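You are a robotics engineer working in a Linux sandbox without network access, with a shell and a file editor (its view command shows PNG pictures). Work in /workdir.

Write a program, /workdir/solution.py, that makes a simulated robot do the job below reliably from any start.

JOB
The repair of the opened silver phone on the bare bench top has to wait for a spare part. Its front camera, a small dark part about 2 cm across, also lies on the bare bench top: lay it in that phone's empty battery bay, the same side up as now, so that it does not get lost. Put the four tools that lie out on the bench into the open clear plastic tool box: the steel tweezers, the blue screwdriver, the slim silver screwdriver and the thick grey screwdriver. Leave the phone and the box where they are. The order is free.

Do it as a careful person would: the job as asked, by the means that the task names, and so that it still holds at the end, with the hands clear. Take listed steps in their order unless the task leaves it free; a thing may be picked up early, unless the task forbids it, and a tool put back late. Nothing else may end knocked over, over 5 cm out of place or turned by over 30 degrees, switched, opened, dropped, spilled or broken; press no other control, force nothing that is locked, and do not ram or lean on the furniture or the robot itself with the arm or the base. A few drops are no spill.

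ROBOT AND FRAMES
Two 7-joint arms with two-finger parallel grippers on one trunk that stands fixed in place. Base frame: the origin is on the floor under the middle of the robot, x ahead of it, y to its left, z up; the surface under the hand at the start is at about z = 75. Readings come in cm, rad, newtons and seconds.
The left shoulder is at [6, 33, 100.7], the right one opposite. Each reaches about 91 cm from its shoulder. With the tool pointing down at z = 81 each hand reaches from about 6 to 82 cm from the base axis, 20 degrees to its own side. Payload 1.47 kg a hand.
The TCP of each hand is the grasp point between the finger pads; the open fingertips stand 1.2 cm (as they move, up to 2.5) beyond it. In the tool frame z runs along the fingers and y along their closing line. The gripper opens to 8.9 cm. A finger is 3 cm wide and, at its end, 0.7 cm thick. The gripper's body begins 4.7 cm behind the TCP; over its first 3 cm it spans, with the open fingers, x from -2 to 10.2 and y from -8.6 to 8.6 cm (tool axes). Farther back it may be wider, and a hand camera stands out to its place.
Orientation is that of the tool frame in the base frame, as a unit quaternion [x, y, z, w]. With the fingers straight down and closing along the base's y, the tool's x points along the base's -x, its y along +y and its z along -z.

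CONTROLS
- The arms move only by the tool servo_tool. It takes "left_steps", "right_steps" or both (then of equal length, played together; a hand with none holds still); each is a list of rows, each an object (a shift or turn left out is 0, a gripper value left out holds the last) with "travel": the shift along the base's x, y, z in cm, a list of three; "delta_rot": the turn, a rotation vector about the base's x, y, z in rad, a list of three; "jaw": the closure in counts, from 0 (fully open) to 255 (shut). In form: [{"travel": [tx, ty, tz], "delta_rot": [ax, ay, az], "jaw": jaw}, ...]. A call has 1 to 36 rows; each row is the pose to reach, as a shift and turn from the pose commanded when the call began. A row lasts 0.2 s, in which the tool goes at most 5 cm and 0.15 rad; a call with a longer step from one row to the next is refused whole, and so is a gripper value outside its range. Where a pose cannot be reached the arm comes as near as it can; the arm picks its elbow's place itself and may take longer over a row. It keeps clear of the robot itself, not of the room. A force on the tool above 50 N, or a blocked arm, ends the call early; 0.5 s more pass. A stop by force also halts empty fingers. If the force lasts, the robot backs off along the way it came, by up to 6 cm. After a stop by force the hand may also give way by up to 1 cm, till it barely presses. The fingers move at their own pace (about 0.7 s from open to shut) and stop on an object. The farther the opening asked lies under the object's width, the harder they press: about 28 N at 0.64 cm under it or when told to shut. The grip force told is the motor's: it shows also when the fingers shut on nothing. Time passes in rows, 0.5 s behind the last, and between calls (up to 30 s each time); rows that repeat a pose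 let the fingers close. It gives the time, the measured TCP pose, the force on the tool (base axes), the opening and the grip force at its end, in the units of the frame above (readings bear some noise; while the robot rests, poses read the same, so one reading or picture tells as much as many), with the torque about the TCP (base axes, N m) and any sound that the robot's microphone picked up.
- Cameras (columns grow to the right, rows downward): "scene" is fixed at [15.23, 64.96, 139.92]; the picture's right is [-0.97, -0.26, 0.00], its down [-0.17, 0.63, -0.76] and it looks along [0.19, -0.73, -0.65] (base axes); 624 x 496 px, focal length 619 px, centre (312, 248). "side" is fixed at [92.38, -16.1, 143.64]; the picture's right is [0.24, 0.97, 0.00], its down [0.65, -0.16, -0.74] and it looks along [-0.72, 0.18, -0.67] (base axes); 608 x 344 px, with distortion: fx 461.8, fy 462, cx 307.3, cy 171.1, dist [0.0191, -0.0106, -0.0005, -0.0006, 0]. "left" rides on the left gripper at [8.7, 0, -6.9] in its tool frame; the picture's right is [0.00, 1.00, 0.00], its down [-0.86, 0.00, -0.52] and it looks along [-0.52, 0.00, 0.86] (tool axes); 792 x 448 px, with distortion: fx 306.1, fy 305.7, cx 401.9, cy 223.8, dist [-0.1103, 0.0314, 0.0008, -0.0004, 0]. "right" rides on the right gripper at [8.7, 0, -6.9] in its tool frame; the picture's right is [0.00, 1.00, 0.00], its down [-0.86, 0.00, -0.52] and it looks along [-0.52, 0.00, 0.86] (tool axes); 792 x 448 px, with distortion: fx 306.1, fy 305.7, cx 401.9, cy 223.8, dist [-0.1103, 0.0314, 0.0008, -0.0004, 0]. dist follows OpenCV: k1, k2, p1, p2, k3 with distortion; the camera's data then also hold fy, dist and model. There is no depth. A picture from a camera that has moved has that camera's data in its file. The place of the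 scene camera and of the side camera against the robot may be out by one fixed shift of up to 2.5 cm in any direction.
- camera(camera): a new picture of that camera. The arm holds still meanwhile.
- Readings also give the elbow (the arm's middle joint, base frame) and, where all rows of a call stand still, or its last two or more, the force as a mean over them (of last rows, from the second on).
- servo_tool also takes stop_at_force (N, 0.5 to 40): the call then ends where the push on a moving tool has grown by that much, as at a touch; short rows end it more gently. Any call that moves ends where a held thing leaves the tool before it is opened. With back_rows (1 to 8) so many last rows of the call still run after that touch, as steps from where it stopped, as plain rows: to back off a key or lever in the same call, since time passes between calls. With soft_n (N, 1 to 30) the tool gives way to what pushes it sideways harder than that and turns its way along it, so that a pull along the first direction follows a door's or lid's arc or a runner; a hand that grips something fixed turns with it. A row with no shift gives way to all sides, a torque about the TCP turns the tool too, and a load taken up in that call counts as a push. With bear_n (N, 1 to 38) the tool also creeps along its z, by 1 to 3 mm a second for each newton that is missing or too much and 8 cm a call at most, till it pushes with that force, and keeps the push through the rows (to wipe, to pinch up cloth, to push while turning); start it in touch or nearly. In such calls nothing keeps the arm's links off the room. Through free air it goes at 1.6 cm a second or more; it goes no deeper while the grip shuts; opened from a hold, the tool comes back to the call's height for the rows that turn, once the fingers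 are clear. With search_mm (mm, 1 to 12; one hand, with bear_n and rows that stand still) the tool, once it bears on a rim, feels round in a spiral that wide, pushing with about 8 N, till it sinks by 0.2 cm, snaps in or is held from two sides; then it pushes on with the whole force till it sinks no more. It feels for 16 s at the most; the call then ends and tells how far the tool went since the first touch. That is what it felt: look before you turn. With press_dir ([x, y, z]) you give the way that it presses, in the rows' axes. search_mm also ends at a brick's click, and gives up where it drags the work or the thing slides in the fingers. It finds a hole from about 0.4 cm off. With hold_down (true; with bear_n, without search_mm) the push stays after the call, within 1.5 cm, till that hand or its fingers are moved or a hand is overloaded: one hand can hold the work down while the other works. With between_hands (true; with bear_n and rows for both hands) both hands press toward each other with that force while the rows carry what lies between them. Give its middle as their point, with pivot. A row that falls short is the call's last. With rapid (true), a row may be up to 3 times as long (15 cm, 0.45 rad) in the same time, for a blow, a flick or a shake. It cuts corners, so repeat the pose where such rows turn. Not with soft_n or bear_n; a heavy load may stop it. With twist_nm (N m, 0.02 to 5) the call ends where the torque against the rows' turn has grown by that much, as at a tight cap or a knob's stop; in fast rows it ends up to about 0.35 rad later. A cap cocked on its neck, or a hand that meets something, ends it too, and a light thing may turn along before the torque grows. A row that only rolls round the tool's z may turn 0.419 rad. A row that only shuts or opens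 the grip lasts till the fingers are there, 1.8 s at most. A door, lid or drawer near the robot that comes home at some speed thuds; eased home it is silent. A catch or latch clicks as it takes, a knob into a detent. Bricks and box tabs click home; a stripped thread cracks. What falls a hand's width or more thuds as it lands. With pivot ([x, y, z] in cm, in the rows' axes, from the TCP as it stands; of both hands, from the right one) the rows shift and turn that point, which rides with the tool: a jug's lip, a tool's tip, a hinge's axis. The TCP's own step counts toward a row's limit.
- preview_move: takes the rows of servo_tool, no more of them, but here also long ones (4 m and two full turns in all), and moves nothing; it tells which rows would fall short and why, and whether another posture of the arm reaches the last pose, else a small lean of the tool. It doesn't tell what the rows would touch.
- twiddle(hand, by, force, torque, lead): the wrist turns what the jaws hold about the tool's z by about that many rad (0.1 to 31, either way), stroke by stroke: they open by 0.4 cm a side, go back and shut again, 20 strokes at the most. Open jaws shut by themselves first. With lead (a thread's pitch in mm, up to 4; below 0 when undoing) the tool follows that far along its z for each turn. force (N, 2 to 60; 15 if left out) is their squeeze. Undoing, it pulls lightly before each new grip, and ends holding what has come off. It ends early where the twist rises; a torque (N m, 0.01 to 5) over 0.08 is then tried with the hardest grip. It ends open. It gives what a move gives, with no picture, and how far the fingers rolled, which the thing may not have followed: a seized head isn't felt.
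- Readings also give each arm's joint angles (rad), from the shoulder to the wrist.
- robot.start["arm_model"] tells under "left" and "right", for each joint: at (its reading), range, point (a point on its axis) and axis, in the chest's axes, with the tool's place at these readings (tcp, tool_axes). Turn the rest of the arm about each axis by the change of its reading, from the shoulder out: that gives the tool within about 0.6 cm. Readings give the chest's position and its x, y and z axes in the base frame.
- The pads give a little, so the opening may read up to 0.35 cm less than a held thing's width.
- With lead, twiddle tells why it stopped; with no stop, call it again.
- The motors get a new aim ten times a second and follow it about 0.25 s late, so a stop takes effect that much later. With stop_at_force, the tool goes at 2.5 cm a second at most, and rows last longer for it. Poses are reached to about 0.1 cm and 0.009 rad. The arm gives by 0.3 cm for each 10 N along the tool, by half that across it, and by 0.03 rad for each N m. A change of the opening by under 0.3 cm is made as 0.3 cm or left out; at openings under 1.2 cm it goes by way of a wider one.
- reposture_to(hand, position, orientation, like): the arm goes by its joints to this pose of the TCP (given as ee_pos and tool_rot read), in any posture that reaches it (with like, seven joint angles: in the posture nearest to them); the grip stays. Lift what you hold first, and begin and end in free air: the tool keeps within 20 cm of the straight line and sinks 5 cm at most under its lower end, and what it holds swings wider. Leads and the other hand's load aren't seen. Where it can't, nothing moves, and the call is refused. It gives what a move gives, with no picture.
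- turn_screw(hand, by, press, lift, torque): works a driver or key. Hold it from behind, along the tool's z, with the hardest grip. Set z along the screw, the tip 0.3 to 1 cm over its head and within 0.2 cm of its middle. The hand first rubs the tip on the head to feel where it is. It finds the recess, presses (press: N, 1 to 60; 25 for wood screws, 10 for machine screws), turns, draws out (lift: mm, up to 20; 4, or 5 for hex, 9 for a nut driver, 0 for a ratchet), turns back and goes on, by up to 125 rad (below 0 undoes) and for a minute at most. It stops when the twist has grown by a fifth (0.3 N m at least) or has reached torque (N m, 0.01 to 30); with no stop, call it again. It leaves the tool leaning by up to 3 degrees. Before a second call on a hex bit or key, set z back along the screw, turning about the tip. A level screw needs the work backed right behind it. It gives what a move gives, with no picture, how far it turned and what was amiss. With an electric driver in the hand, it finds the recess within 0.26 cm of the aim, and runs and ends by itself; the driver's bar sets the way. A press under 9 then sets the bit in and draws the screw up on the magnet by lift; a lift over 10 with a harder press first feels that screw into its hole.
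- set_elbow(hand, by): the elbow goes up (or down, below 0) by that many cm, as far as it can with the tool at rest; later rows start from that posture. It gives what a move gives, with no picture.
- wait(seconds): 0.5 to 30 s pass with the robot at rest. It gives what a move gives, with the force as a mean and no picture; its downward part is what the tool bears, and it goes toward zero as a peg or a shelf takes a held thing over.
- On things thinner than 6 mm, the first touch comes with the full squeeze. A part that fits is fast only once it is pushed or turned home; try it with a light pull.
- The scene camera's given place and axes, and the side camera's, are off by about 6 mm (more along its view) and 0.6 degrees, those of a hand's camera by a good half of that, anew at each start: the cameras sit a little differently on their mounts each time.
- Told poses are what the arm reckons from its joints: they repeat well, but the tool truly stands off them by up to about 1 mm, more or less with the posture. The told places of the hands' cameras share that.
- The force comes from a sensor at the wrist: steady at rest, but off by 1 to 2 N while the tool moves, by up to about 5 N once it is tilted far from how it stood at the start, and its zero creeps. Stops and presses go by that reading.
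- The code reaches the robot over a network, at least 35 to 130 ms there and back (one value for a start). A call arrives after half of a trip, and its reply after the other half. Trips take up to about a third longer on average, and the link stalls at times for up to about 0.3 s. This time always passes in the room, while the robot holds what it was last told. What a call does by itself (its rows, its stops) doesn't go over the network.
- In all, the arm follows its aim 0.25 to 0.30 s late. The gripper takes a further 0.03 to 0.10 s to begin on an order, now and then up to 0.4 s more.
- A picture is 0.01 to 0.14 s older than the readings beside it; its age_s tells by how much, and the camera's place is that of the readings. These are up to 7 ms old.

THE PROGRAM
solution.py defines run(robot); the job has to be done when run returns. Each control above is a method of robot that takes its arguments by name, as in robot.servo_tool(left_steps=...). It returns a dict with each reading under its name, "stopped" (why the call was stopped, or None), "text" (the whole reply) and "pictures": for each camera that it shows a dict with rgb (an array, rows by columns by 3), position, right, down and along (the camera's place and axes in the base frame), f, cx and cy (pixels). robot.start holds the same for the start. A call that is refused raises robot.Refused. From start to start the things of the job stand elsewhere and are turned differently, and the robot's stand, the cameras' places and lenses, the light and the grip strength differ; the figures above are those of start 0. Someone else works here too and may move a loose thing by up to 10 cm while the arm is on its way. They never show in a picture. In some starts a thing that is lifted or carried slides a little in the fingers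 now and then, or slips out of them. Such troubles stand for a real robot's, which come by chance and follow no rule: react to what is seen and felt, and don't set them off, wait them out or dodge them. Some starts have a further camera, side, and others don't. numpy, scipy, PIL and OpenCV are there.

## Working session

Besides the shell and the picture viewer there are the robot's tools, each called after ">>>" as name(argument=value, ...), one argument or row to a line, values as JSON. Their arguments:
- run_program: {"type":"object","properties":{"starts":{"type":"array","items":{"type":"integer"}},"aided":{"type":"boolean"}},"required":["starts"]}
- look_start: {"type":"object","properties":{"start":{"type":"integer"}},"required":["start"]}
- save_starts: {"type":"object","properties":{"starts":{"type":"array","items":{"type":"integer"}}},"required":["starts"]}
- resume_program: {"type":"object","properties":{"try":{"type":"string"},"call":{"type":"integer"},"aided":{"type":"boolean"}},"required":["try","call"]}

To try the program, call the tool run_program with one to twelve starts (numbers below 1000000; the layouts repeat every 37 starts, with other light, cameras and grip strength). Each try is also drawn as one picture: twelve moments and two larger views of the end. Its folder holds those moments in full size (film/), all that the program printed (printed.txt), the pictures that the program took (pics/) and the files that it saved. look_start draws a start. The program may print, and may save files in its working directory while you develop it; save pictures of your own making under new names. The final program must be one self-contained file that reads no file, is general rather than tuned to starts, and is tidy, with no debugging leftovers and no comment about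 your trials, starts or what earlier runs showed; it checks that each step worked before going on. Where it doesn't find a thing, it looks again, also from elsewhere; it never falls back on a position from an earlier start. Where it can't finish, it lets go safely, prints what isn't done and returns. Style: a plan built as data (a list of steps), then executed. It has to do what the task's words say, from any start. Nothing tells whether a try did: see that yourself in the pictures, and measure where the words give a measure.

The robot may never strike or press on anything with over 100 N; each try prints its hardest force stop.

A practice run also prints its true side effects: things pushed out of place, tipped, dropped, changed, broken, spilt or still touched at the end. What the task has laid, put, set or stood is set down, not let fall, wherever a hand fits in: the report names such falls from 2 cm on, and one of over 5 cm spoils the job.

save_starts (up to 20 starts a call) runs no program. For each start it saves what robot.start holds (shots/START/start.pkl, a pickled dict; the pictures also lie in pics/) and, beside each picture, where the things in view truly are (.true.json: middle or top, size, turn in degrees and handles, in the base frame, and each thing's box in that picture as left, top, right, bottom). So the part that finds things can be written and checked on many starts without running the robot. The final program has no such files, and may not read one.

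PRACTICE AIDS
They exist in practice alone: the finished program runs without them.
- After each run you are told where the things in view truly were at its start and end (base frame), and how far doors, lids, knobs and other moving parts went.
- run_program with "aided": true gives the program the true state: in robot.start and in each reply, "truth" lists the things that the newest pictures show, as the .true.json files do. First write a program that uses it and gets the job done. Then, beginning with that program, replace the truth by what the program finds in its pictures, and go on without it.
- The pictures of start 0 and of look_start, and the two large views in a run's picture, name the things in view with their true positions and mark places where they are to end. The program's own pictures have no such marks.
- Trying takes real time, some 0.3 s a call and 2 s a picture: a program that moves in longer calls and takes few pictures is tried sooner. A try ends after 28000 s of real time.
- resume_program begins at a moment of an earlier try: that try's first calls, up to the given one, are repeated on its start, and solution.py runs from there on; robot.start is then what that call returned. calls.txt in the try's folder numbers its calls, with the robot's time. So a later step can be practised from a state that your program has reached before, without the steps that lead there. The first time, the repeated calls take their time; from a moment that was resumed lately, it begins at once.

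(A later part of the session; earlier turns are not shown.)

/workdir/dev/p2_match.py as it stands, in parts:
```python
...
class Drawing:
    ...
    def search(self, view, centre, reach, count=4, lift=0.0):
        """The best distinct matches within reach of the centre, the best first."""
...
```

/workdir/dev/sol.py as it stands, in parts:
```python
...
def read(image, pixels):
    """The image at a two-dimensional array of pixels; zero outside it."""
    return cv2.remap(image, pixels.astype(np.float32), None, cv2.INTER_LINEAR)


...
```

>>> run_program(
  starts=[1,3,4,6,8,9,10,11,12,13,14,15],
  aided=true,
)

```text
start 1: the program ran to its end; ended at 194 s after 107 calls; force stops 0; side effects: none; picture: runs/008_start1/film.png
truly, at the start (base frame, cm): front camera middle [41.0, 14.0, 75.2], turned -90.0 degrees; silver housing battery bay top [46.6, 23.9, 75.1], turned -90.0 degrees; curved tweezers middle [41.9, 0.5, 75.1], turned -24.0 degrees; clear tool box top [36.2, -34.6, 75.2], turned -101.0 degrees; five-point screwdriver middle [41.2, -10.0, 75.6], turned -90.0 degrees; cross screwdriver middle [41.8, -5.0, 75.7], turned -91.0 degrees; three-point screwdriver middle [41.8, -15.0, 75.8], turned -90.0 degrees; tweezer arm middle [41.1, 1.1, 75.5], turned to 3.2 degrees (shut 0.0, open 3.0); speaker module middle [42.0, 21.0, 75.3], turned -90.0 degrees; logic board middle [47.9, 22.1, 75.3], turned -90.0 degrees; opened phone middle [47.0, 23.0, 75.3], turned -90.0 degrees; rear camera middle [53.1, 20.9, 75.3], turned -90.0 degrees; cross screwdriver swivel middle [36.1, -4.9, 75.8], turned to 0.1 degrees (shut 0.0, open 360.0); fan dial middle [56.6, 38.1, 95.1], turned to 0.0 degrees (shut 0.0, open 120.0); fan rotor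 middle [59.7, 30.9, 115.6], turned to -0.2 degrees (shut 0.0, open 360.0); speaker module middle [69.9, 10.6, 80.0], turned -85.0 degrees
truly, at the end (base frame, cm): front camera middle [44.6, 23.6, 75.3], turned -91.0 degrees; silver housing battery bay top [46.6, 23.9, 75.1], turned -90.0 degrees; curved tweezers middle [37.5, -35.9, 76.3], turned 78.0 degrees; clear tool box top [36.3, -34.7, 75.2], turned -100.0 degrees; five-point screwdriver middle [33.4, -34.2, 75.8], turned -13.0 degrees; cross screwdriver middle [38.8, -36.2, 76.8], turned -11.0 degrees; three-point screwdriver middle [35.9, -35.6, 77.0], turned -10.0 degrees; tweezer arm middle [37.1, -36.8, 76.7], turned to 3.2 degrees (shut 0.0, open 3.0); tool box lid middle [46.4, -36.5, 76.1], turned to 188.0 degrees (shut 0.0, open 188.0); cross screwdriver swivel middle [37.8, -41.9, 76.9], turned to 0.0 degrees (shut 0.0, open 360.0); three-point screwdriver swivel middle [34.9, -41.1, 76.9], turned to -0.1 degrees (shut 0.0, open 360.0); ring magnet middle [37.5, -33.7, 75.7], turned -101.0 degrees; tool box middle [36.2, -34.7, 76.2], turned -100.0 degrees; cotton wad middle [39.2, -29.7, 75.8]; brass-capped screwdriver middle [34.8, -33.6, 75.7], turned 170.0 degrees; rubber press block middle [35.6, -41.8, 75.6], turned -100.0 degrees
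truly, parts that move: tweezer arm turns from 0 (shut) to 3 (open) degrees: 3.2 at the start, 0 to 3.2 on the way, 3.2 at the end; cross screwdriver swivel turns from 0 (shut) to 360 (open) degrees: 0.1 at the start, -1.9 to 3.6 on the way, 0 at the end; fan dial turns from 0 (shut) to 120 (open) degrees: 0 at the start, 0 to 0 on the way, 0 at the end; fan rotor turns from 0 (shut) to 360 (open) degrees: -0.2 at the start, -0.2 to -0.2 on the way, -0.2 at the end; brass-capped screwdriver swivel turns from 0 (shut) to 360 (open) degrees: -0.2 at the start, -2.1 to 0.7 on the way, 0 at the end; flat screwdriver swivel turns from 0 (shut) to 360 (open) degrees: 0 at the start, -0.1 to 0 on the way, -0 at the end; three-point screwdriver swivel turns from 0 (shut) to 360 (open) degrees: -0 at the start, -0.3 to 0.4 on the way, -0.1 at the end; tool box lid turns from 0 (shut) to 188 (open) degrees: 188 at the start, 188 to 188 on the way, 188 at the end

start 3: the program ran to its end; ended at 194 s after 107 calls; force stops 0; side effects: none; picture: runs/008_start3/film.png
truly, at the start (base frame, cm): front camera middle [39.2, 13.5, 75.2], turned 107.0 degrees; silver housing battery bay top [46.6, 23.9, 75.1], turned -90.0 degrees; curved tweezers middle [47.5, 9.9, 75.1], turned -155.0 degrees; clear tool box top [37.4, -29.3, 75.2], turned 108.0 degrees; five-point screwdriver middle [41.2, -10.0, 75.6], turned -90.0 degrees; cross screwdriver middle [41.8, -5.0, 75.7], turned -91.0 degrees; three-point screwdriver middle [41.8, -15.0, 75.8], turned -90.0 degrees; tweezer arm middle [48.5, 10.0, 75.5], turned to 3.2 degrees (shut 0.0, open 3.0); speaker module middle [42.0, 21.0, 75.3], turned -90.0 degrees; logic board middle [47.9, 22.1, 75.3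], turned -90.0 degrees; opened phone middle [47.0, 23.0, 75.3], turned -90.0 degrees; rear camera middle [53.1, 20.9, 75.3], turned -90.0 degrees; fan rotor middle [59.7, 30.9, 115.6], turned to -0.2 degrees (shut 0.0, open 360.0); fan dial middle [56.6, 38.1, 95.1], turned to 0.0 degrees (shut 0.0, open 120.0); tilting fan head middle [59.7, 33.9, 115.7], turned to -0.0 degrees (shut 0.0, open 30.0); three-point screwdriver swivel middle [36.2, -15.0, 75.9], turned to -0.0 degrees (shut 0.0, open 360.0)
truly, at the end (base frame, cm): front camera middle [45.5, 24.4, 75.3], turned 90.0 degrees; silver housing battery bay top [46.6, 23.9, 75.1], turned -90.0 degrees; curved tweezers middle [35.4, -28.6, 76.3], turned -70.0 degrees; clear tool box top [37.4, -29.2, 75.2], turned 109.0 degrees; five-point screwdriver middle [40.1, -28.2, 76.6], turned -170.0 degrees; cross screwdriver middle [34.4, -28.9, 76.8], turned -162.0 degrees; three-point screwdriver middle [37.6, -28.9, 77.0], turned -161.0 degrees; flat screwdriver swivel middle [42.9, -35.3, 75.9], turned to -0.1 degrees (shut 0.0, open 360.0); brass-capped screwdriver swivel middle [40.9, -35.4, 75.8], turned to -0.4 degrees (shut 0.0, open 360.0); flat screwdriver middle [41.5, -30.1, 75.9], turned 14.0 degrees; cotton wad middle [37.4, -35.0, 75.8]; brass-capped screwdriver middle [39.8, -29.4, 75.7], turned 11.0 degrees; ring magnet middle [36.8, -30.7, 75.7], turned 108.0 degrees; tool box middle [37.6, -29.2, 76.2], turned 109.0 degrees; tweezer arm middle [35.4, -27.6, 76.7], turned to 3.2 degrees (shut 0.0, open 3.0); three-point screwdriver swivel middle [35.7, -23.7, 76.9], turned to -0.3 degrees (shut 0.0, open 360.0)
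truly, parts that move: tweezer arm turns from 0 (shut) to 3 (open) degrees: 3.2 at the start, -0 to 3.2 on the way, 3.2 at the end; fan rotor turns from 0 (shut) to 360 (open) degrees: -0.2 at the start, -0.2 to -0.2 on the way, -0.2 at the end; fan dial turns from 0 (shut) to 120 (open) degrees: 0 at the start, 0 to 0 on the way, 0 at the end; tilting fan head turns from 0 (shut) to 30 (open) degrees: -0 at the start, -0 to -0 on the way, -0 at the end; three-point screwdriver swivel turns from 0 (shut) to 360 (open) degrees: -0 at the start, -0.3 to 0.5 on the way, -0.3 at the end; five-point screwdriver swivel turns from 0 (shut) to 360 (open) degrees: 0.1 at the start, -0.4 to 73.5 on the way, 73.5 at the end; flat screwdriver swivel turns from 0 (shut) to 360 (open) degrees: 0 at the start, -0.1 to 0 on the way, -0.1 at the end; brass-capped screwdriver swivel turns from 0 (shut) to 360 (open) degrees: -0.1 at the start, -0.4 to 0.9 on the way, -0.4 at the end

start 4: the program ran to its end; ended at 195 s after 107 calls; force stops 0; side effects: none; picture: runs/008_start4/film.png
truly, at the start (base frame, cm): front camera middle [36.4, 15.7, 75.2], turned 70.0 degrees; silver housing battery bay top [41.6, 23.9, 75.1], turned -90.0 degrees; curved tweezers middle [35.8, 6.1, 75.1], turned 83.0 degrees; clear tool box top [32.4, -32.2, 75.2], turned 87.0 degrees; five-point screwdriver middle [36.2, -10.0, 75.6], turned -90.0 degrees; cross screwdriver middle [36.8, -5.0, 75.7], turned -91.0 degrees; three-point screwdriver middle [36.8, -15.0, 75.8], turned -90.0 degrees; fan rotor middle [54.7, 30.9, 115.6], turned to -0.2 degrees (shut 0.0, open 360.0); tilting fan head middle [54.7, 33.9, 115.7], turned to -0.0 degrees (shut 0.0, open 30.0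); fan dial middle [51.6, 38.1, 95.1], turned to 0.0 degrees (shut 0.0, open 120.0); logic board middle [42.9, 22.1, 75.3], turned -90.0 degrees; rear camera middle [48.1, 20.9, 75.3], turned -90.0 degrees; three-point screwdriver swivel middle [31.2, -15.0, 75.9], turned to -0.0 degrees (shut 0.0, open 360.0); opened phone middle [42.0, 23.0, 75.3], turned -90.0 degrees; speaker module middle [37.0, 21.0, 75.3], turned -90.0 degrees; rubber press block middle [32.2, -25.1, 75.6], turned 88.0 degrees
truly, at the end (base frame, cm): front camera middle [40.4, 24.2, 75.3], turned 89.0 degrees; silver housing battery bay top [41.6, 23.9, 75.1], turned -90.0 degrees; curved tweezers middle [30.5, -31.2, 76.3], turned -93.0 degrees; clear tool box top [32.3, -32.1, 75.2], turned 88.0 degrees; five-point screwdriver middle [35.0, -32.1, 76.6], turned 177.0 degrees; cross screwdriver middle [29.6, -31.3, 76.8], turned 178.0 degrees; three-point screwdriver middle [32.5, -31.9, 77.0], turned 178.0 degrees; flat screwdriver middle [35.9, -34.4, 75.9], turned -5.0 degrees; flat screwdriver swivel middle [35.4, -39.8, 75.9], turned to -0.0 degrees (shut 0.0, open 360.0); brass-capped screwdriver middle [34.4, -33.1, 75.7], turned -10.0 degrees; brass-capped screwdriver swivel middle [33.4, -39.1, 75.8], turned to -0.1 degrees (shut 0.0, open 360.0); five-point screwdriver swivel middle [35.2, -25.5, 77.0], turned to 15.8 degrees (shut 0.0, open 360.0); tool box middle [32.4, -32.1, 76.2], turned 88.0 degrees; tweezer arm middle [30.9, -30.3, 76.7], turned to 3.2 degrees (shut 0.0, open 3.0); three-point screwdriver swivel middle [32.7, -26.3, 76.9], turned to -0.3 degrees (shut 0.0, open 360.0); ring magnet middle [31.2, -33.3, 75.7], turned 87.0 degrees
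truly, parts that move: fan rotor turns from 0 (shut) to 360 (open) degrees: -0.2 at the start, -0.2 to -0.2 on the way, -0.2 at the end; tilting fan head turns from 0 (shut) to 30 (open) degrees: -0 at the start, -0 to -0 on the way, -0 at the end; fan dial turns from 0 (shut) to 120 (open) degrees: 0 at the start, 0 to 0 on the way, 0 at the end; three-point screwdriver swivel turns from 0 (shut) to 360 (open) degrees: -0 at the start, -0.3 to 0.7 on the way, -0.3 at the end; five-point screwdriver swivel turns from 0 (shut) to 360 (open) degrees: 0.1 at the start, -0.3 to 17.3 on the way, 15.8 at the end; cross screwdriver swivel turns from 0 (shut) to 360 (open) degrees: 0.1 at the start, -0.4 to 2.4 on the way, -0 at the end; flat screwdriver swivel turns from 0 (shut) to 360 (open) degrees: 0 at the start, 0 to 0 on the way, -0 at the end; brass-capped screwdriver swivel turns from 0 (shut) to 360 (open) degrees: -0.1 at the start, -0.1 to 0.7 on the way, -0.1 at the end

start 6: the program ran to its end; ended at 193 s after 107 calls; force stops 0; side effects: none; picture: runs/008_start6/film.png
truly, at the start (base frame, cm): front camera middle [40.6, 16.1, 75.2], turned 79.0 degrees; silver housing battery bay top [46.6, 23.9, 75.1], turned -90.0 degrees; curved tweezers middle [39.6, 1.2, 75.1], turned -9.0 degrees; clear tool box top [37.6, -34.1, 75.2], turned -110.0 degrees; five-point screwdriver middle [41.2, -10.0, 75.6], turned -90.0 degrees; cross screwdriver middle [41.8, -5.0, 75.7], turned -91.0 degrees; three-point screwdriver middle [41.8, -15.0, 75.8], turned -90.0 degrees; fan rotor middle [59.7, 30.9, 115.6], turned to -0.2 degrees (shut 0.0, open 360.0); tilting fan head middle [59.7, 33.9, 115.7], turned to -0.0 degrees (shut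 0.0, open 30.0); flat screwdriver swivel middle [37.2, -26.0, 75.9], turned to 0.0 degrees (shut 0.0, open 360.0); brass-capped screwdriver swivel middle [38.8, -27.2, 75.8], turned to -0.2 degrees (shut 0.0, open 360.0); three-point screwdriver swivel middle [36.2, -15.0, 75.9], turned to -0.0 degrees (shut 0.0, open 360.0); cotton wad middle [41.3, -29.6, 75.9]; fan dial middle [56.6, 38.1, 95.1], turned to 0.0 degrees (shut 0.0, open 120.0); speaker module middle [42.0, 21.0, 75.3], turned -90.0 degrees; flat screwdriver middle [35.0, -30.9, 75.9], turned 156.0 degrees
truly, at the end (base frame, cm): front camera middle [45.4, 24.3, 75.3], turned 90.0 degrees; silver housing battery bay top [46.6, 23.9, 75.1], turned -90.0 degrees; curved tweezers middle [38.7, -35.7, 76.3], turned 68.0 degrees; clear tool box top [37.8, -34.3, 75.2], turned -109.0 degrees; five-point screwdriver middle [35.2, -33.5, 76.7], turned -21.0 degrees; cross screwdriver middle [40.0, -36.1, 76.8], turned -19.0 degrees; three-point screwdriver middle [37.2, -35.0, 77.0], turned -23.0 degrees; tweezer arm middle [38.1, -36.5, 76.7], turned to 3.2 degrees (shut 0.0, open 3.0); cross screwdriver swivel middle [38.2, -41.5, 76.9], turned to -0.0 degrees (shut 0.0, open 360.0); three-point screwdriver swivel middle [35.1, -40.1, 76.9], turned to 30.7 degrees (shut 0.0, open 360.0); tool box lid middle [47.5, -37.6, 76.1], turned to 188.0 degrees (shut 0.0, open 188.0); ring magnet middle [39.1, -33.5, 75.7], turned -109.0 degrees; tool box middle [37.6, -34.3, 76.2], turned -109.0 degrees; cotton wad middle [41.3, -29.7, 75.8]; five-point screwdriver swivel middle [33.0, -39.6, 77.0], turned to 22.8 degrees (shut 0.0, open 360.0); brass-capped screwdriver middle [36.0, -32.7, 75.7], turned 153.0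 degrees
truly, parts that move: fan rotor turns from 0 (shut) to 360 (open) degrees: -0.2 at the start, -0.2 to -0.2 on the way, -0.2 at the end; tilting fan head turns from 0 (shut) to 30 (open) degrees: -0 at the start, -0 to -0 on the way, -0 at the end; flat screwdriver swivel turns from 0 (shut) to 360 (open) degrees: 0 at the start, -0.7 to 0 on the way, -0 at the end; brass-capped screwdriver swivel turns from 0 (shut) to 360 (open) degrees: -0.2 at the start, -0.2 to 0.8 on the way, 0 at the end; three-point screwdriver swivel turns from 0 (shut) to 360 (open) degrees: -0 at the start, -2.3 to 35.8 on the way, 30.7 at the end; fan dial turns from 0 (shut) to 120 (open) degrees: 0 at the start, 0 to 0 on the way, 0 at the end; five-point screwdriver swivel turns from 0 (shut) to 360 (open) degrees: 0.1 at the start, -0.1 to 22.8 on the way, 22.8 at the end; tool box lid turns from 0 (shut) to 188 (open) degrees: 188 at the start, 188 to 188 on the way, 188 at the end

start 8: the program ran to its end; ended at 206 s after 115 calls; force stops 0; side effects: none; picture: runs/008_start8/film.png
truly, at the start (base frame, cm): front camera middle [42.8, 13.6, 75.2], turned 89.0 degrees; silver housing battery bay top [46.6, 23.9, 75.1], turned -90.0 degrees; curved tweezers middle [53.2, 3.0, 75.1], turned 49.0 degrees; clear tool box top [42.3, -35.4, 75.2], turned -81.0 degrees; five-point screwdriver middle [41.2, -10.0, 75.6], turned -90.0 degrees; cross screwdriver middle [41.8, -5.0, 75.7], turned -91.0 degrees; three-point screwdriver middle [41.8, -15.0, 75.8], turned -90.0 degrees; tweezer arm middle [52.4, 2.5, 75.5], turned to 3.2 degrees (shut 0.0, open 3.0); speaker module middle [42.0, 21.0, 75.3], turned -90.0 degrees; logic board middle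 [47.9, 22.1, 75.3], turned -90.0 degrees; fan rotor middle [59.7, 30.9, 115.6], turned to -0.2 degrees (shut 0.0, open 360.0); rear camera middle [53.1, 20.9, 75.3], turned -90.0 degrees; opened phone middle [47.0, 23.0, 75.3], turned -90.0 degrees; fan dial middle [56.6, 38.1, 95.1], turned to 0.0 degrees (shut 0.0, open 120.0); tilting fan head middle [59.7, 33.9, 115.7], turned to -0.0 degrees (shut 0.0, open 30.0); cross screwdriver swivel middle [36.1, -4.9, 75.8], turned to 0.1 degrees (shut 0.0, open 360.0)
truly, at the end (base frame, cm): front camera middle [45.3, 24.3, 75.3], turned 90.0 degrees; silver housing battery bay top [46.6, 23.9, 75.1], turned -90.0 degrees; curved tweezers middle [44.2, -36.0, 76.3], turned 101.0 degrees; clear tool box top [42.5, -35.5, 75.2], turned -80.0 degrees; five-point screwdriver middle [39.7, -36.1, 76.6], turned 13.0 degrees; cross screwdriver middle [45.4, -36.0, 76.8], turned 10.0 degrees; three-point screwdriver middle [42.6, -36.6, 77.0], turned 11.0 degrees; tweezer arm middle [44.1, -37.0, 76.7], turned to 3.2 degrees (shut 0.0, open 3.0); five-point screwdriver swivel middle [41.1, -42.4, 77.0], turned to -6.6 degrees (shut 0.0, open 360.0); three-point screwdriver swivel middle [43.6, -42.0, 76.9], turned to -0.3 degrees (shut 0.0, open 360.0); cross screwdriver swivel middle [46.4, -41.6, 76.9], turned to -12.4 degrees (shut 0.0, open 360.0); tool box middle [42.4, -35.5, 76.2], turned -80.0 degrees; brass-capped screwdriver middle [40.2, -35.0, 75.7], turned -179.0 degrees; ring magnet middle [43.3, -34.1, 75.7], turned -80.0 degrees; flat screwdriver middle [38.2, -34.0, 75.9], turned -177.0 degrees; cotton wad middle [43.4, -29.7, 75.8]
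truly, parts that move: tweezer arm turns from 0 (shut) to 3 (open) degrees: 3.2 at the start, 0 to 3.2 on the way, 3.2 at the end; fan rotor turns from 0 (shut) to 360 (open) degrees: -0.2 at the start, -0.2 to -0.2 on the way, -0.2 at the end; fan dial turns from 0 (shut) to 120 (open) degrees: 0 at the start, 0 to 0 on the way, 0 at the end; tilting fan head turns from 0 (shut) to 30 (open) degrees: -0 at the start, -0 to -0 on the way, -0 at the end; cross screwdriver swivel turns from 0 (shut) to 360 (open) degrees: 0.1 at the start, -12.4 to 4.3 on the way, -12.4 at the end; flat screwdriver swivel turns from 0 (shut) to 360 (open) degrees: 0 at the start, -0.3 to 0 on the way, -0 at the end; brass-capped screwdriver swivel turns from 0 (shut) to 360 (open) degrees: -0.2 at the start, -0.2 to 1.1 on the way, 0.1 at the end; three-point screwdriver swivel turns from 0 (shut) to 360 (open) degrees: -0 at the start, -0.3 to -0 on the way, -0.3 at the end
tweezers: the tweezers has moved
tweezers: the tweezers lies otherwise than expected

start 9: the program ran to its end; ended at 203 s after 108 calls; force stops 0; side effects: none; picture: runs/008_start9/film.png
truly, at the start (base frame, cm): front camera middle [38.3, 10.4, 75.2], turned -42.0 degrees; silver housing battery bay top [41.6, 18.9, 75.1], turned -90.0 degrees; curved tweezers middle [47.4, 6.2, 75.1], turned 67.0 degrees; clear tool box top [40.5, -39.7, 75.2], turned 79.0 degrees; five-point screwdriver middle [36.2, -15.0, 75.6], turned -90.0 degrees; cross screwdriver middle [36.8, -10.0, 75.7], turned -91.0 degrees; three-point screwdriver middle [36.8, -20.0, 75.8], turned -90.0 degrees; fan rotor middle [54.7, 25.9, 115.6], turned to -0.2 degrees (shut 0.0, open 360.0); tilting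 fan head middle [54.7, 28.9, 115.7], turned to -0.0 degrees (shut 0.0, open 30.0); fan dial middle [51.6, 33.1, 95.1], turned to 0.0 degrees (shut 0.0, open 120.0); tweezer arm middle [46.8, 5.4, 75.5], turned to 3.2 degrees (shut 0.0, open 3.0); rear camera middle [48.1, 15.9, 75.3], turned -90.0 degrees; logic board middle [42.9, 17.1, 75.3], turned -90.0 degrees; opened phone middle [42.0, 18.0, 75.3], turned -90.0 degrees; speaker module middle [37.0, 16.0, 75.3], turned -90.0 degrees; speaker module middle [64.9, 5.6, 80.0], turned -85.0 degrees
truly, at the end (base frame, cm): front camera middle [40.2, 18.7, 75.3], turned -1.0 degrees; silver housing battery bay top [41.6, 18.9, 75.1], turned -90.0 degrees; curved tweezers middle [38.3, -38.8, 76.3], turned -99.0 degrees; clear tool box top [40.6, -39.7, 75.2], turned 80.0 degrees; five-point screwdriver middle [43.5, -40.1, 75.8], turned 164.0 degrees; cross screwdriver middle [37.0, -37.7, 76.5], turned 129.0 degrees; three-point screwdriver middle [41.0, -39.2, 77.0], turned 169.0 degrees; three-point screwdriver swivel middle [42.0, -33.8, 76.9], turned to -0.5 degrees (shut 0.0, open 360.0); tweezer arm middle [38.7, -37.9, 76.7], turned to 3.2 degrees (shut 0.0, open 3.0); cross screwdriver swivel middle [37.9, -32.1, 76.9], turned to 13.3 degrees (shut 0.0, open 360.0); five-point screwdriver swivel middle [45.5, -33.9, 76.1], turned to 32.8 degrees (shut 0.0, open 360.0); rubber press block middle [41.3, -32.6, 75.6], turned 80.0 degrees; tool box middle [40.7, -39.7, 76.2], turned 80.0 degrees; ring magnet middle [39.3, -40.7, 75.7], turned 79.0 degrees; brass-capped screwdriver middle [42.1, -40.8, 75.7], turned -12.0 degrees; flat screwdriver middle [44.0, -42.5, 75.9], turned -19.0 degrees
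truly, parts that move: fan rotor turns from 0 (shut) to 360 (open) degrees: -0.2 at the start, -0.2 to -0.2 on the way, -0.2 at the end; tilting fan head turns from 0 (shut) to 30 (open) degrees: -0 at the start, -0 to -0 on the way, -0 at the end; fan dial turns from 0 (shut) to 120 (open) degrees: 0 at the start, 0 to 0 on the way, 0 at the end; tweezer arm turns from 0 (shut) to 3 (open) degrees: 3.2 at the start, -0 to 3.2 on the way, 3.2 at the end; three-point screwdriver swivel turns from 0 (shut) to 360 (open) degrees: -0 at the start, -0.5 to -0 on the way, -0.5 at the end; five-point screwdriver swivel turns from 0 (shut) to 360 (open) degrees: 0.1 at the start, 0.1 to 69.3 on the way, 32.8 at the end; tool box lid turns from 0 (shut) to 188 (open) degrees: 188 at the start, 188 to 188 on the way, 188 at the end; cross screwdriver swivel turns from 0 (shut) to 360 (open) degrees: 0.1 at the start, -35.9 to 13.3 on the way, 13.3 at the end

start 10: the program ran to its end; ended at 217 s after 116 calls; force stops 0; side effects: none; picture: runs/008_start10/film.png
truly, at the start (base frame, cm): front camera middle [39.1, 13.7, 75.2], turned 7.0 degrees; silver housing battery bay top [41.6, 23.9, 75.1], turned -90.0 degrees; curved tweezers middle [39.9, 5.0, 75.1], turned 42.0 degrees; clear tool box top [42.6, -37.2, 75.2], turned -22.0 degrees; five-point screwdriver middle [36.2, -10.0, 75.6], turned -90.0 degrees; cross screwdriver middle [36.8, -5.0, 75.7], turned -91.0 degrees; three-point screwdriver middle [36.8, -15.0, 75.8], turned -90.0 degrees; fan rotor middle [54.7, 30.9, 115.6], turned to -0.2 degrees (shut 0.0, open 360.0); tool box lid middle [46.4, -27.7, 76.2], turned to 188.0 degrees (shut 0.0, open 188.0); three-point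 screwdriver swivel middle [31.2, -15.0, 75.9], turned to -0.0 degrees (shut 0.0, open 360.0); tilting fan head middle [54.7, 33.9, 115.7], turned to -0.0 degrees (shut 0.0, open 30.0); five-point screwdriver swivel middle [29.7, -10.0, 75.9], turned to 0.1 degrees (shut 0.0, open 360.0); cotton wad middle [38.3, -33.4, 75.9]; cross screwdriver swivel middle [31.1, -4.9, 75.8], turned to 0.1 degrees (shut 0.0, open 360.0); ring magnet middle [41.9, -35.8, 75.7], turned -23.0 degrees; tweezer arm middle [39.0, 4.6, 75.5], turned to 3.2 degrees (shut 0.0, open 3.0)
truly, at the end (base frame, cm): front camera middle [40.3, 23.5, 75.3], turned 0.0 degrees; silver housing battery bay top [41.6, 23.9, 75.1], turned -90.0 degrees; curved tweezers middle [43.9, -36.3, 76.3], turned 158.0 degrees; clear tool box top [42.6, -37.3, 75.2], turned -22.0 degrees; five-point screwdriver middle [42.2, -40.3, 76.5], turned 60.0 degrees; cross screwdriver middle [44.8, -35.3, 76.8], turned 69.0 degrees; three-point screwdriver middle [44.0, -38.1, 77.0], turned 68.0 degrees; tweezer arm middle [44.7, -36.9, 76.7], turned to 3.2 degrees (shut 0.0, open 3.0); ring magnet middle [41.9, -35.9, 75.7], turned -22.0 degrees; tool box middle [42.6, -37.4, 76.2], turned -22.0 degrees; brass-capped screwdriver middle [41.0, -38.9, 75.7], turned -119.0 degrees; three-point screwdriver swivel middle [49.1, -40.1, 76.9], turned to -0.4 degrees (shut 0.0, open 360.0); cotton wad middle [38.3, -33.5, 75.8]; flat screwdriver middle [39.3, -39.8, 75.9], turned -115.0 degrees; cross screwdriver swivel middle [50.2, -37.4, 76.9], turned to -0.0 degrees (shut 0.0, open 360.0); brass-capped screwdriver swivel middle [35.7, -36.0, 75.8], turned to -0.4 degrees (shut 0.0, open 360.0)
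truly, parts that move: fan rotor turns from 0 (shut) to 360 (open) degrees: -0.2 at the start, -0.2 to -0.2 on the way, -0.2 at the end; tool box lid turns from 0 (shut) to 188 (open) degrees: 188 at the start, 188 to 188 on the way, 188 at the end; three-point screwdriver swivel turns from 0 (shut) to 360 (open) degrees: -0 at the start, -1.4 to -0 on the way, -0.4 at the end; tilting fan head turns from 0 (shut) to 30 (open) degrees: -0 at the start, -0 to -0 on the way, -0 at the end; five-point screwdriver swivel turns from 0 (shut) to 360 (open) degrees: 0.1 at the start, -0.2 to 75.4 on the way, 75.1 at the end; cross screwdriver swivel turns from 0 (shut) to 360 (open) degrees: 0.1 at the start, -0.2 to 0.4 on the way, -0 at the end; tweezer arm turns from 0 (shut) to 3 (open) degrees: 3.2 at the start, -0 to 3.2 on the way, 3.2 at the end; fan dial turns from 0 (shut) to 120 (open) degrees: 0 at the start, 0 to 0 on the way, 0 at the end
front camera: the front camera has moved
front camera: the front camera lies otherwise than expected

start 11: the program ran to its end; ended at 221 s after 117 calls; force stops 0; side effects: none; picture: runs/008_start11/film.png
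truly, at the start (base frame, cm): front camera middle [38.5, 8.2, 75.2], turned 113.0 degrees; silver housing battery bay top [41.6, 18.9, 75.1], turned -90.0 degrees; curved tweezers middle [29.0, 8.5, 75.1], turned 111.0 degrees; clear tool box top [39.2, -39.2, 75.2], turned 34.0 degrees; five-point screwdriver middle [36.2, -15.0, 75.6], turned -90.0 degrees; cross screwdriver middle [36.8, -10.0, 75.7], turned -91.0 degrees; three-point screwdriver middle [36.8, -20.0, 75.8], turned -90.0 degrees; fan rotor middle [54.7, 25.9, 115.6], turned to -0.2 degrees (shut 0.0, open 360.0); tilting fan head middle [54.7, 28.9, 115.7], turned to -0.0 degrees (shut 0.0, open 30.0); fan dial middle [51.6, 33.1, 95.1], turned to 0.0 degrees (shut 0.0, open 120.0); tweezer arm middle [29.1, 7.5, 75.5], turned to 3.2 degrees (shut 0.0, open 3.0); speaker module middle [37.0, 16.0, 75.3], turned -90.0 degrees; tool box lid middle [33.5, -30.7, 76.2], turned to 188.0 degrees (shut 0.0, open 188.0); logic board middle [42.9, 17.1, 75.3], turned -90.0 degrees; opened phone middle [42.0, 18.0, 75.3], turned -90.0 degrees; rear camera middle [48.1, 15.9, 75.3], turned -90.0 degrees
truly, at the end (base frame, cm): front camera middle [40.4, 19.2, 75.3], turned 89.0 degrees; silver housing battery bay top [41.6, 18.9, 75.1], turned -90.0 degrees; curved tweezers middle [39.4, -37.1, 76.3], turned -142.0 degrees; clear tool box top [39.2, -39.1, 75.2], turned 34.0 degrees; five-point screwdriver middle [41.0, -41.4, 76.6], turned 116.0 degrees; cross screwdriver middle [38.6, -35.2, 76.0], turned 81.0 degrees; three-point screwdriver middle [39.7, -39.0, 77.0], turned 124.0 degrees; three-point screwdriver swivel middle [44.3, -35.9, 76.9], turned to -0.3 degrees (shut 0.0, open 360.0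); cross screwdriver swivel middle [43.7, -32.8, 76.9], turned to 77.2 degrees (shut 0.0, open 360.0); tweezer arm middle [40.3, -36.8, 76.6], turned to 3.2 degrees (shut 0.0, open 3.0); five-point screwdriver swivel middle [46.8, -38.6, 76.1], turned to 66.0 degrees (shut 0.0, open 360.0); rubber press block middle [44.8, -34.7, 75.6], turned 34.0 degrees; tool box middle [39.2, -39.2, 76.2], turned 34.0 degrees; ring magnet middle [37.6, -38.9, 75.7], turned 33.0 degrees; brass-capped screwdriver middle [39.6, -41.4, 75.7], turned -64.0 degrees; flat screwdriver middle [39.4, -43.3, 75.9], turned -61.0 degrees
truly, parts that move: fan rotor turns from 0 (shut) to 360 (open) degrees: -0.2 at the start, -0.2 to -0.2 on the way, -0.2 at the end; tilting fan head turns from 0 (shut) to 30 (open) degrees: -0 at the start, -0 to -0 on the way, -0 at the end; fan dial turns from 0 (shut) to 120 (open) degrees: 0 at the start, 0 to 0 on the way, 0 at the end; tweezer arm turns from 0 (shut) to 3 (open) degrees: 3.2 at the start, 0 to 3.2 on the way, 3.2 at the end; tool box lid turns from 0 (shut) to 188 (open) degrees: 188 at the start, 188 to 188 on the way, 188 at the end; three-point screwdriver swivel turns from 0 (shut) to 360 (open) degrees: -0 at the start, -0.3 to -0 on the way, -0.3 at the end; five-point screwdriver swivel turns from 0 (shut) to 360 (open) degrees: 0.1 at the start, -0.7 to 66.4 on the way, 66 at the end; brass-capped screwdriver swivel turns from 0 (shut) to 360 (open) degrees: -0.1 at the start, -0.1 to 0.7 on the way, 0.7 at the end
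tweezers: the tweezers has moved
tweezers: the tweezers lies otherwise than expected

start 12: the program ran to its end; ended at 232 s after 128 calls; force stops 0; side effects: none; picture: runs/008_start12/film.png
truly, at the start (base frame, cm): front camera middle [41.0, 14.0, 75.2], turned -90.0 degrees; silver housing battery bay top [46.6, 23.9, 75.1], turned -90.0 degrees; curved tweezers middle [40.8, 0.7, 75.1], turned -177.0 degrees; clear tool box top [49.1, -26.0, 75.2], turned 90.0 degrees; five-point screwdriver middle [41.2, -10.0, 75.6], turned -90.0 degrees; cross screwdriver middle [41.8, -5.0, 75.7], turned -91.0 degrees; three-point screwdriver middle [41.8, -15.0, 75.8], turned -90.0 degrees; fan dial middle [56.6, 38.1, 95.1], turned to 0.0 degrees (shut 0.0, open 120.0); fan rotor middle [59.7, 30.9, 115.6], turned to -0.2 degrees (shut 0.0, open 360.0); logic board middle [47.9, 22.1, 75.3], turned -90.0 degrees; tilting fan head middle [59.7, 33.9, 115.7], turned to -0.0 degrees (shut 0.0, open 30.0); opened phone middle [47.0, 23.0, 75.3], turned -90.0 degrees; rear camera middle [53.1, 20.9, 75.3], turned -90.0 degrees; speaker module middle [42.0, 21.0, 75.3], turned -90.0 degrees; rubber press block middle [48.6, -19.0, 75.6], turned 90.0 degrees; three-point screwdriver swivel middle [36.2, -15.0, 75.9], turned to -0.0 degrees (shut 0.0, open 360.0)
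truly, at the end (base frame, cm): front camera middle [44.6, 23.7, 75.3], turned -91.0 degrees; silver housing battery bay top [46.6, 23.9, 75.1], turned -90.0 degrees; curved tweezers middle [47.6, -24.6, 76.3], turned -93.0 degrees; clear tool box top [49.2, -26.0, 75.2], turned 90.0 degrees; five-point screwdriver middle [51.8, -25.9, 76.7], turned 179.0 degrees; cross screwdriver middle [46.5, -24.6, 76.8], turned 180.0 degrees; three-point screwdriver middle [41.8, -15.0, 75.8], turned -90.0 degrees; cotton wad middle [47.3, -31.4, 75.8]; brass-capped screwdriver swivel middle [50.4, -32.9, 75.8], turned to 0.0 degrees (shut 0.0, open 360.0); tool box lid middle [38.9, -26.0, 76.1], turned to 188.0 degrees (shut 0.0, open 188.0); flat screwdriver swivel middle [52.4, -33.5, 75.9], turned to 0.0 degrees (shut 0.0, open 360.0); ring magnet middle [48.1, -27.2, 75.7], turned 89.0 degrees; brass-capped screwdriver middle [51.3, -26.9, 75.7], turned -8.0 degrees; tweezer arm middle [47.9, -23.7, 76.7], turned to 3.2 degrees (shut 0.0, open 3.0); flat screwdriver middle [52.7, -28.2, 75.9], turned -4.0 degrees; tool box middle [49.3, -26.0, 76.2], turned 90.0 degrees
truly, parts that move: fan dial turns from 0 (shut) to 120 (open) degrees: 0 at the start, 0 to 0 on the way, 0 at the end; fan rotor turns from 0 (shut) to 360 (open) degrees: -0.2 at the start, -0.2 to -0.2 on the way, -0.2 at the end; tilting fan head turns from 0 (shut) to 30 (open) degrees: -0 at the start, -0 to -0 on the way, -0 at the end; three-point screwdriver swivel turns from 0 (shut) to 360 (open) degrees: -0 at the start, -0 to -0 on the way, -0 at the end; tool box lid turns from 0 (shut) to 188 (open) degrees: 188 at the start, 188 to 188 on the way, 188 at the end; five-point screwdriver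 swivel turns from 0 (shut) to 360 (open) degrees: 0.1 at the start, -0.4 to 12.6 on the way, 12.5 at the end; cross screwdriver swivel turns from 0 (shut) to 360 (open) degrees: 0.1 at the start, -0.5 to 0.1 on the way, 0 at the end; brass-capped screwdriver swivel turns from 0 (shut) to 360 (open) degrees: -0.1 at the start, -0.1 to 0.8 on the way, 0 at the end
front camera: the front camera has moved
front camera: the front camera is no longer where it was
thick grey screwdriver: the fingers met something beside the thick grey screwdriver
thick grey screwdriver: the fingers met something beside the thick grey screwdriver
thick grey screwdriver: the fingers met something beside the thick grey screwdriver
thick grey screwdriver: the fingers met something beside the thick grey screwdriver
Not done: the thick grey screwdriver is not in the tool box.

start 13: the program ran to its end; ended at 196 s after 107 calls; force stops 0; side effects: none; picture: runs/008_start13/film.png
truly, at the start (base frame, cm): front camera middle [36.0, 19.0, 75.2], turned -90.0 degrees; silver housing battery bay top [41.6, 28.9, 75.1], turned -90.0 degrees; curved tweezers middle [43.3, 10.0, 75.1], turned -82.0 degrees; clear tool box top [40.7, -30.3, 75.2], turned 69.0 degrees; five-point screwdriver middle [36.2, -5.0, 75.6], turned -90.0 degrees; cross screwdriver middle [36.8, 0.0, 75.7], turned -91.0 degrees; three-point screwdriver middle [36.8, -10.0, 75.8], turned -90.0 degrees; fan rotor middle [54.7, 35.9, 115.6], turned to -0.2 degrees (shut 0.0, open 360.0); tilting fan head middle [54.7, 38.9, 115.7], turned to -0.0 degrees (shut 0.0, open 30.0); fan dial middle [51.6, 43.1, 95.1], turned to 0.0 degrees (shut 0.0, open 120.0); rubber press block middle [42.7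, -23.5, 75.6], turned 70.0 degrees; three-point screwdriver swivel middle [31.3, -10.0, 75.9], turned to -0.0 degrees (shut 0.0, open 360.0); five-point screwdriver swivel middle [29.7, -5.0, 75.9], turned to 0.1 degrees (shut 0.0, open 360.0); tool box middle [40.8, -30.4, 76.2], turned 69.0 degrees; tool box lid middle [31.1, -26.7, 76.1], turned to 188.0 degrees (shut 0.0, open 188.0); ring magnet middle [39.3, -31.1, 75.7], turned 69.0 degrees
truly, at the end (base frame, cm): front camera middle [39.5, 28.7, 75.3], turned -91.0 degrees; silver housing battery bay top [41.6, 28.9, 75.1], turned -90.0 degrees; curved tweezers middle [39.5, -28.5, 76.3], turned -109.0 degrees; clear tool box top [40.6, -30.2, 75.2], turned 70.0 degrees; five-point screwdriver middle [43.3, -31.3, 75.8], turned 155.0 degrees; cross screwdriver middle [38.5, -27.9, 76.8], turned 159.0 degrees; three-point screwdriver middle [41.3, -29.1, 77.0], turned 160.0 degrees; flat screwdriver middle [43.6, -33.7, 75.9], turned -28.0 degrees; flat screwdriver swivel middle [41.1, -38.4, 75.9], turned to -0.0 degrees (shut 0.0, open 360.0); brass-capped screwdriver swivel middle [39.8, -37.3, 75.8], turned to -0.0 degrees (shut 0.0, open 360.0); brass-capped screwdriver middle [41.9, -31.6, 75.7], turned -20.0 degrees; cotton wad middle [37.0, -34.7, 75.8]; tweezer arm middle [40.0, -27.7, 76.7], turned to 3.2 degrees (shut 0.0, open 3.0); ring magnet middle [39.2, -31.0, 75.7], turned 69.0 degrees; tool box middle [40.8, -30.3, 76.2], turned 70.0 degrees; three-point screwdriver swivel middle [43.2, -23.9, 76.9], turned to -0.2 degrees (shut 0.0, open 360.0)
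truly, parts that move: fan rotor turns from 0 (shut) to 360 (open) degrees: -0.2 at the start, -0.2 to -0.2 on the way, -0.2 at the end; tilting fan head turns from 0 (shut) to 30 (open) degrees: -0 at the start, -0 to -0 on the way, -0 at the end; fan dial turns from 0 (shut) to 120 (open) degrees: 0 at the start, 0 to 0 on the way, 0 at the end; three-point screwdriver swivel turns from 0 (shut) to 360 (open) degrees: -0 at the start, -0.3 to -0 on the way, -0.2 at the end; five-point screwdriver swivel turns from 0 (shut) to 360 (open) degrees: 0.1 at the start, -1.7 to 64.7 on the way, 38.3 at the end; tool box lid turns from 0 (shut) to 188 (open) degrees: 188 at the start, 188 to 188 on the way, 188 at the end; cross screwdriver swivel turns from 0 (shut) to 360 (open) degrees: 0.1 at the start, -1.4 to 0.8 on the way, -1.1 at the end; flat screwdriver swivel turns from 0 (shut) to 360 (open) degrees: 0 at the start, 0 to 0 on the way, -0 at the end

start 14: the program ran to its end; ended at 209 s after 108 calls; force stops 0; side effects: none; picture: runs/008_start14/film.png
truly, at the start (base frame, cm): front camera middle [39.4, 9.4, 75.2], turned 95.0 degrees; silver housing battery bay top [41.6, 18.9, 75.1], turned -90.0 degrees; curved tweezers middle [47.3, -4.8, 75.1], turned 78.0 degrees; clear tool box top [34.4, -43.4, 75.2], turned 94.0 degrees; five-point screwdriver middle [36.2, -15.0, 75.6], turned -90.0 degrees; cross screwdriver middle [36.8, -10.0, 75.7], turned -91.0 degrees; three-point screwdriver middle [36.8, -20.0, 75.8], turned -90.0 degrees; rubber press block middle [33.4, -36.4, 75.6], turned 94.0 degrees; fan rotor middle [54.7, 25.9, 115.6], turned to -0.2 degrees (shut 0.0, open 360.0); tool box middle [34.5, -43.4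, 76.2], turned 94.0 degrees; flat screwdriver middle [38.0, -45.3, 75.9], turned 0.0 degrees; brass-capped screwdriver middle [36.6, -44.2, 75.7], turned -5.0 degrees; ring magnet middle [33.4, -44.7, 75.7], turned 93.0 degrees; tilting fan head middle [54.7, 28.9, 115.7], turned to -0.0 degrees (shut 0.0, open 30.0); flat screwdriver swivel middle [38.0, -50.7, 75.9], turned to 0.0 degrees (shut 0.0, open 360.0); brass-capped screwdriver swivel middle [36.0, -50.2, 75.8], turned to -0.1 degrees (shut 0.0, open 360.0)
truly, at the end (base frame, cm): front camera middle [40.5, 19.2, 75.3], turned 89.0 degrees; silver housing battery bay top [41.6, 18.9, 75.1], turned -90.0 degrees; curved tweezers middle [32.4, -42.5, 76.3], turned -86.0 degrees; clear tool box top [34.4, -43.3, 75.2], turned 94.0 degrees; five-point screwdriver middle [37.1, -43.2, 76.6], turned 175.0 degrees; cross screwdriver middle [31.5, -42.7, 76.8], turned -174.0 degrees; three-point screwdriver middle [34.5, -43.1, 77.0], turned -176.0 degrees; five-point screwdriver swivel middle [37.7, -36.8, 76.1], turned to 73.7 degrees (shut 0.0, open 360.0); three-point screwdriver swivel middle [34.1, -37.6, 76.9], turned to -1.0 degrees (shut 0.0, open 360.0); cross screwdriver swivel middle [30.9, -37.0, 76.9], turned to -35.9 degrees (shut 0.0, open 360.0); tweezer arm middle [32.6, -41.6, 76.7], turned to 3.2 degrees (shut 0.0, open 3.0); rubber press block middle [33.3, -36.3, 75.6], turned 94.0 degrees; tool box middle [34.5, -43.3, 76.2], turned 94.0 degrees; flat screwdriver middle [38.1, -45.3, 75.9], turned 0.0 degrees; brass-capped screwdriver middle [36.5, -44.1, 75.7], turned -4.0 degrees; ring magnet middle [33.4, -44.6, 75.7], turned 93.0 degrees
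truly, parts that move: fan rotor turns from 0 (shut) to 360 (open) degrees: -0.2 at the start, -0.2 to -0.2 on the way, -0.2 at the end; tilting fan head turns from 0 (shut) to 30 (open) degrees: -0 at the start, -0 to -0 on the way, -0 at the end; flat screwdriver swivel turns from 0 (shut) to 360 (open) degrees: 0 at the start, 0 to 0 on the way, 0 at the end; brass-capped screwdriver swivel turns from 0 (shut) to 360 (open) degrees: -0.1 at the start, -0.1 to 0.9 on the way, 0.9 at the end; three-point screwdriver swivel turns from 0 (shut) to 360 (open) degrees: -0 at the start, -1 to -0 on the way, -1 at the end; tool box lid turns from 0 (shut) to 188 (open) degrees: 188 at the start, 188 to 188 on the way, 188 at the end; tweezer arm turns from 0 (shut) to 3 (open) degrees: 3.2 at the start, -0 to 3.2 on the way, 3.2 at the end; cross screwdriver swivel turns from 0 (shut) to 360 (open) degrees: 0.1 at the start, -35.9 to 0.1 on the way, -35.9 at the end

start 15: the program ran to its end; ended at 194 s after 108 calls; force stops 0; side effects: none; picture: runs/008_start15/film.png
truly, at the start (base frame, cm): front camera middle [37.8, 9.7, 75.2], turned -13.0 degrees; silver housing battery bay top [41.6, 18.9, 75.1], turned -90.0 degrees; curved tweezers middle [48.3, -10.6, 75.1], turned 49.0 degrees; clear tool box top [35.5, -39.0, 75.2], turned -148.0 degrees; five-point screwdriver middle [36.2, -15.0, 75.6], turned -90.0 degrees; cross screwdriver middle [36.8, -10.0, 75.7], turned -91.0 degrees; three-point screwdriver middle [36.8, -20.0, 75.8], turned -90.0 degrees; flat screwdriver swivel middle [40.1, -32.3, 75.9], turned to 0.0 degrees (shut 0.0, open 360.0); brass-capped screwdriver swivel middle [40.7, -34.3, 75.8], turned to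 -0.2 degrees (shut 0.0, open 360.0); cotton wad middle [41.1, -37.7, 75.9]; flat screwdriver middle [35.4, -34.9, 75.9], turned 119.0 degrees; fan rotor middle [54.7, 25.9, 115.6], turned to -0.2 degrees (shut 0.0, open 360.0); brass-capped screwdriver middle [35.2, -36.7, 75.7], turned 113.0 degrees; ring magnet middle [37.1, -39.2, 75.7], turned -149.0 degrees; tool box middle [35.4, -38.9, 76.2], turned -148.0 degrees; tilting fan head middle [54.7, 28.9, 115.7], turned to -0.0 degrees (shut 0.0, open 30.0)
truly, at the end (base frame, cm): front camera middle [40.2, 18.6, 75.3], turned -1.0 degrees; silver housing battery bay top [41.6, 18.9, 75.1], turned -90.0 degrees; curved tweezers middle [36.0, -41.0, 76.3], turned 32.0 degrees; clear tool box top [35.5, -39.1, 75.2], turned -147.0 degrees; five-point screwdriver middle [33.8, -36.8, 76.6], turned -66.0 degrees; cross screwdriver middle [35.9, -42.1, 76.8], turned -58.0 degrees; three-point screwdriver middle [34.9, -39.1, 77.0], turned -58.0 degrees; cotton wad middle [41.1, -37.8, 75.8]; brass-capped screwdriver swivel middle [40.7, -34.3, 75.8], turned to -0.4 degrees (shut 0.0, open 360.0); flat screwdriver swivel middle [40.1, -32.4, 75.9], turned to -0.1 degrees (shut 0.0, open 360.0); flat screwdriver middle [35.4, -34.9, 75.9], turned 119.0 degrees; brass-capped screwdriver middle [35.1, -36.8, 75.7], turned 114.0 degrees; tweezer arm middle [35.0, -41.3, 76.7], turned to 3.2 degrees (shut 0.0, open 3.0); ring magnet middle [37.1, -39.3, 75.7], turned -148.0 degrees; tool box middle [35.4, -39.0, 76.2], turned -147.0 degrees; tool box lid middle [41.0, -47.7, 76.1], turned to 188.0 degrees (shut 0.0, open 188.0)
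truly, parts that move: flat screwdriver swivel turns from 0 (shut) to 360 (open) degrees: 0 at the start, -0.1 to 0 on the way, -0.1 at the end; brass-capped screwdriver swivel turns from 0 (shut) to 360 (open) degrees: -0.2 at the start, -0.7 to 0.9 on the way, -0.4 at the end; fan rotor turns from 0 (shut) to 360 (open) degrees: -0.2 at the start, -0.2 to -0.2 on the way, -0.2 at the end; tilting fan head turns from 0 (shut) to 30 (open) degrees: -0 at the start, -0 to -0 on the way, -0 at the end; fan dial turns from 0 (shut) to 120 (open) degrees: 0 at the start, 0 to 0 on the way, 0 at the end; three-point screwdriver swivel turns from 0 (shut) to 360 (open) degrees: -0 at the start, -0.3 to 0.3 on the way, -0.3 at the end; tool box lid turns from 0 (shut) to 188 (open) degrees: 188 at the start, 188 to 188 on the way, 188 at the end; tweezer arm turns from 0 (shut) to 3 (open) degrees: 3.2 at the start, -0 to 3.2 on the way, 3.2 at the end
```

```bash
cd /workdir; cat > dev/ev2.py <<'E'
import sys,re,glob
for d in sorted(glob.glob(f'/workdir/runs/{sys.argv[1]}_*'),key=lambda d:int(d.split('start')[-1])):
    L=open(d+'/dev.txt').read().splitlines(); out=[];cur='';last=None;mv=None
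    for i,l in enumerate(L):
        if l.startswith('LAY'): cur=l[4:9]; last=None
        if ' mv ' in l:
            mv=l; m=re.search(r'\[(.*?), (.*?), (.*?)\]',l); z=float(m[3])-77.5
            if 'left the' in l or 'held thing' in l: out.append(f'{cur} LOST@{i}')
        if l.startswith('      H'):
            v=[float(x) for x in l.split()[2::2]]
            if last and (abs(v[0]-last[0])>0.25 or abs(v[2]-last[2])>0.22 or abs(v[3]-last[3])>4): out.append(f'{cur} @{i} h={z:.1f} {last}->{v}')
            last=v
        if l.startswith('SETBACK'): out.append(f'@{i} '+l[8:45])
    print(d.split('/')[-1],' | '.join(out))
E
python3 dev/ev2.py 008
```

```text
008_start1 
008_start3 
008_start4 
008_start6 
008_start8 @54 the tweezers has moved | @61 the tweezers lies otherwise than expe
008_start9 tweez @67 h=3.8 [0.13, -0.11, -0.05, 0.0]->[0.55, -0.09, -0.41, 7.0] | tweez LOST@75
008_start10 @22 the front camera has moved | @29 the front camera lies otherwise than 
008_start11 @57 the tweezers has moved | @63 the tweezers lies otherwise than expe
008_start12 @21 the front camera has moved | @28 the front camera is no longer where i | @181 the fingers met something beside the  | @191 the fingers met something beside the  | @201 the fingers met something beside the  | @211 the fingers met something beside the 
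008_start13 
008_start14 
008_start15 
```

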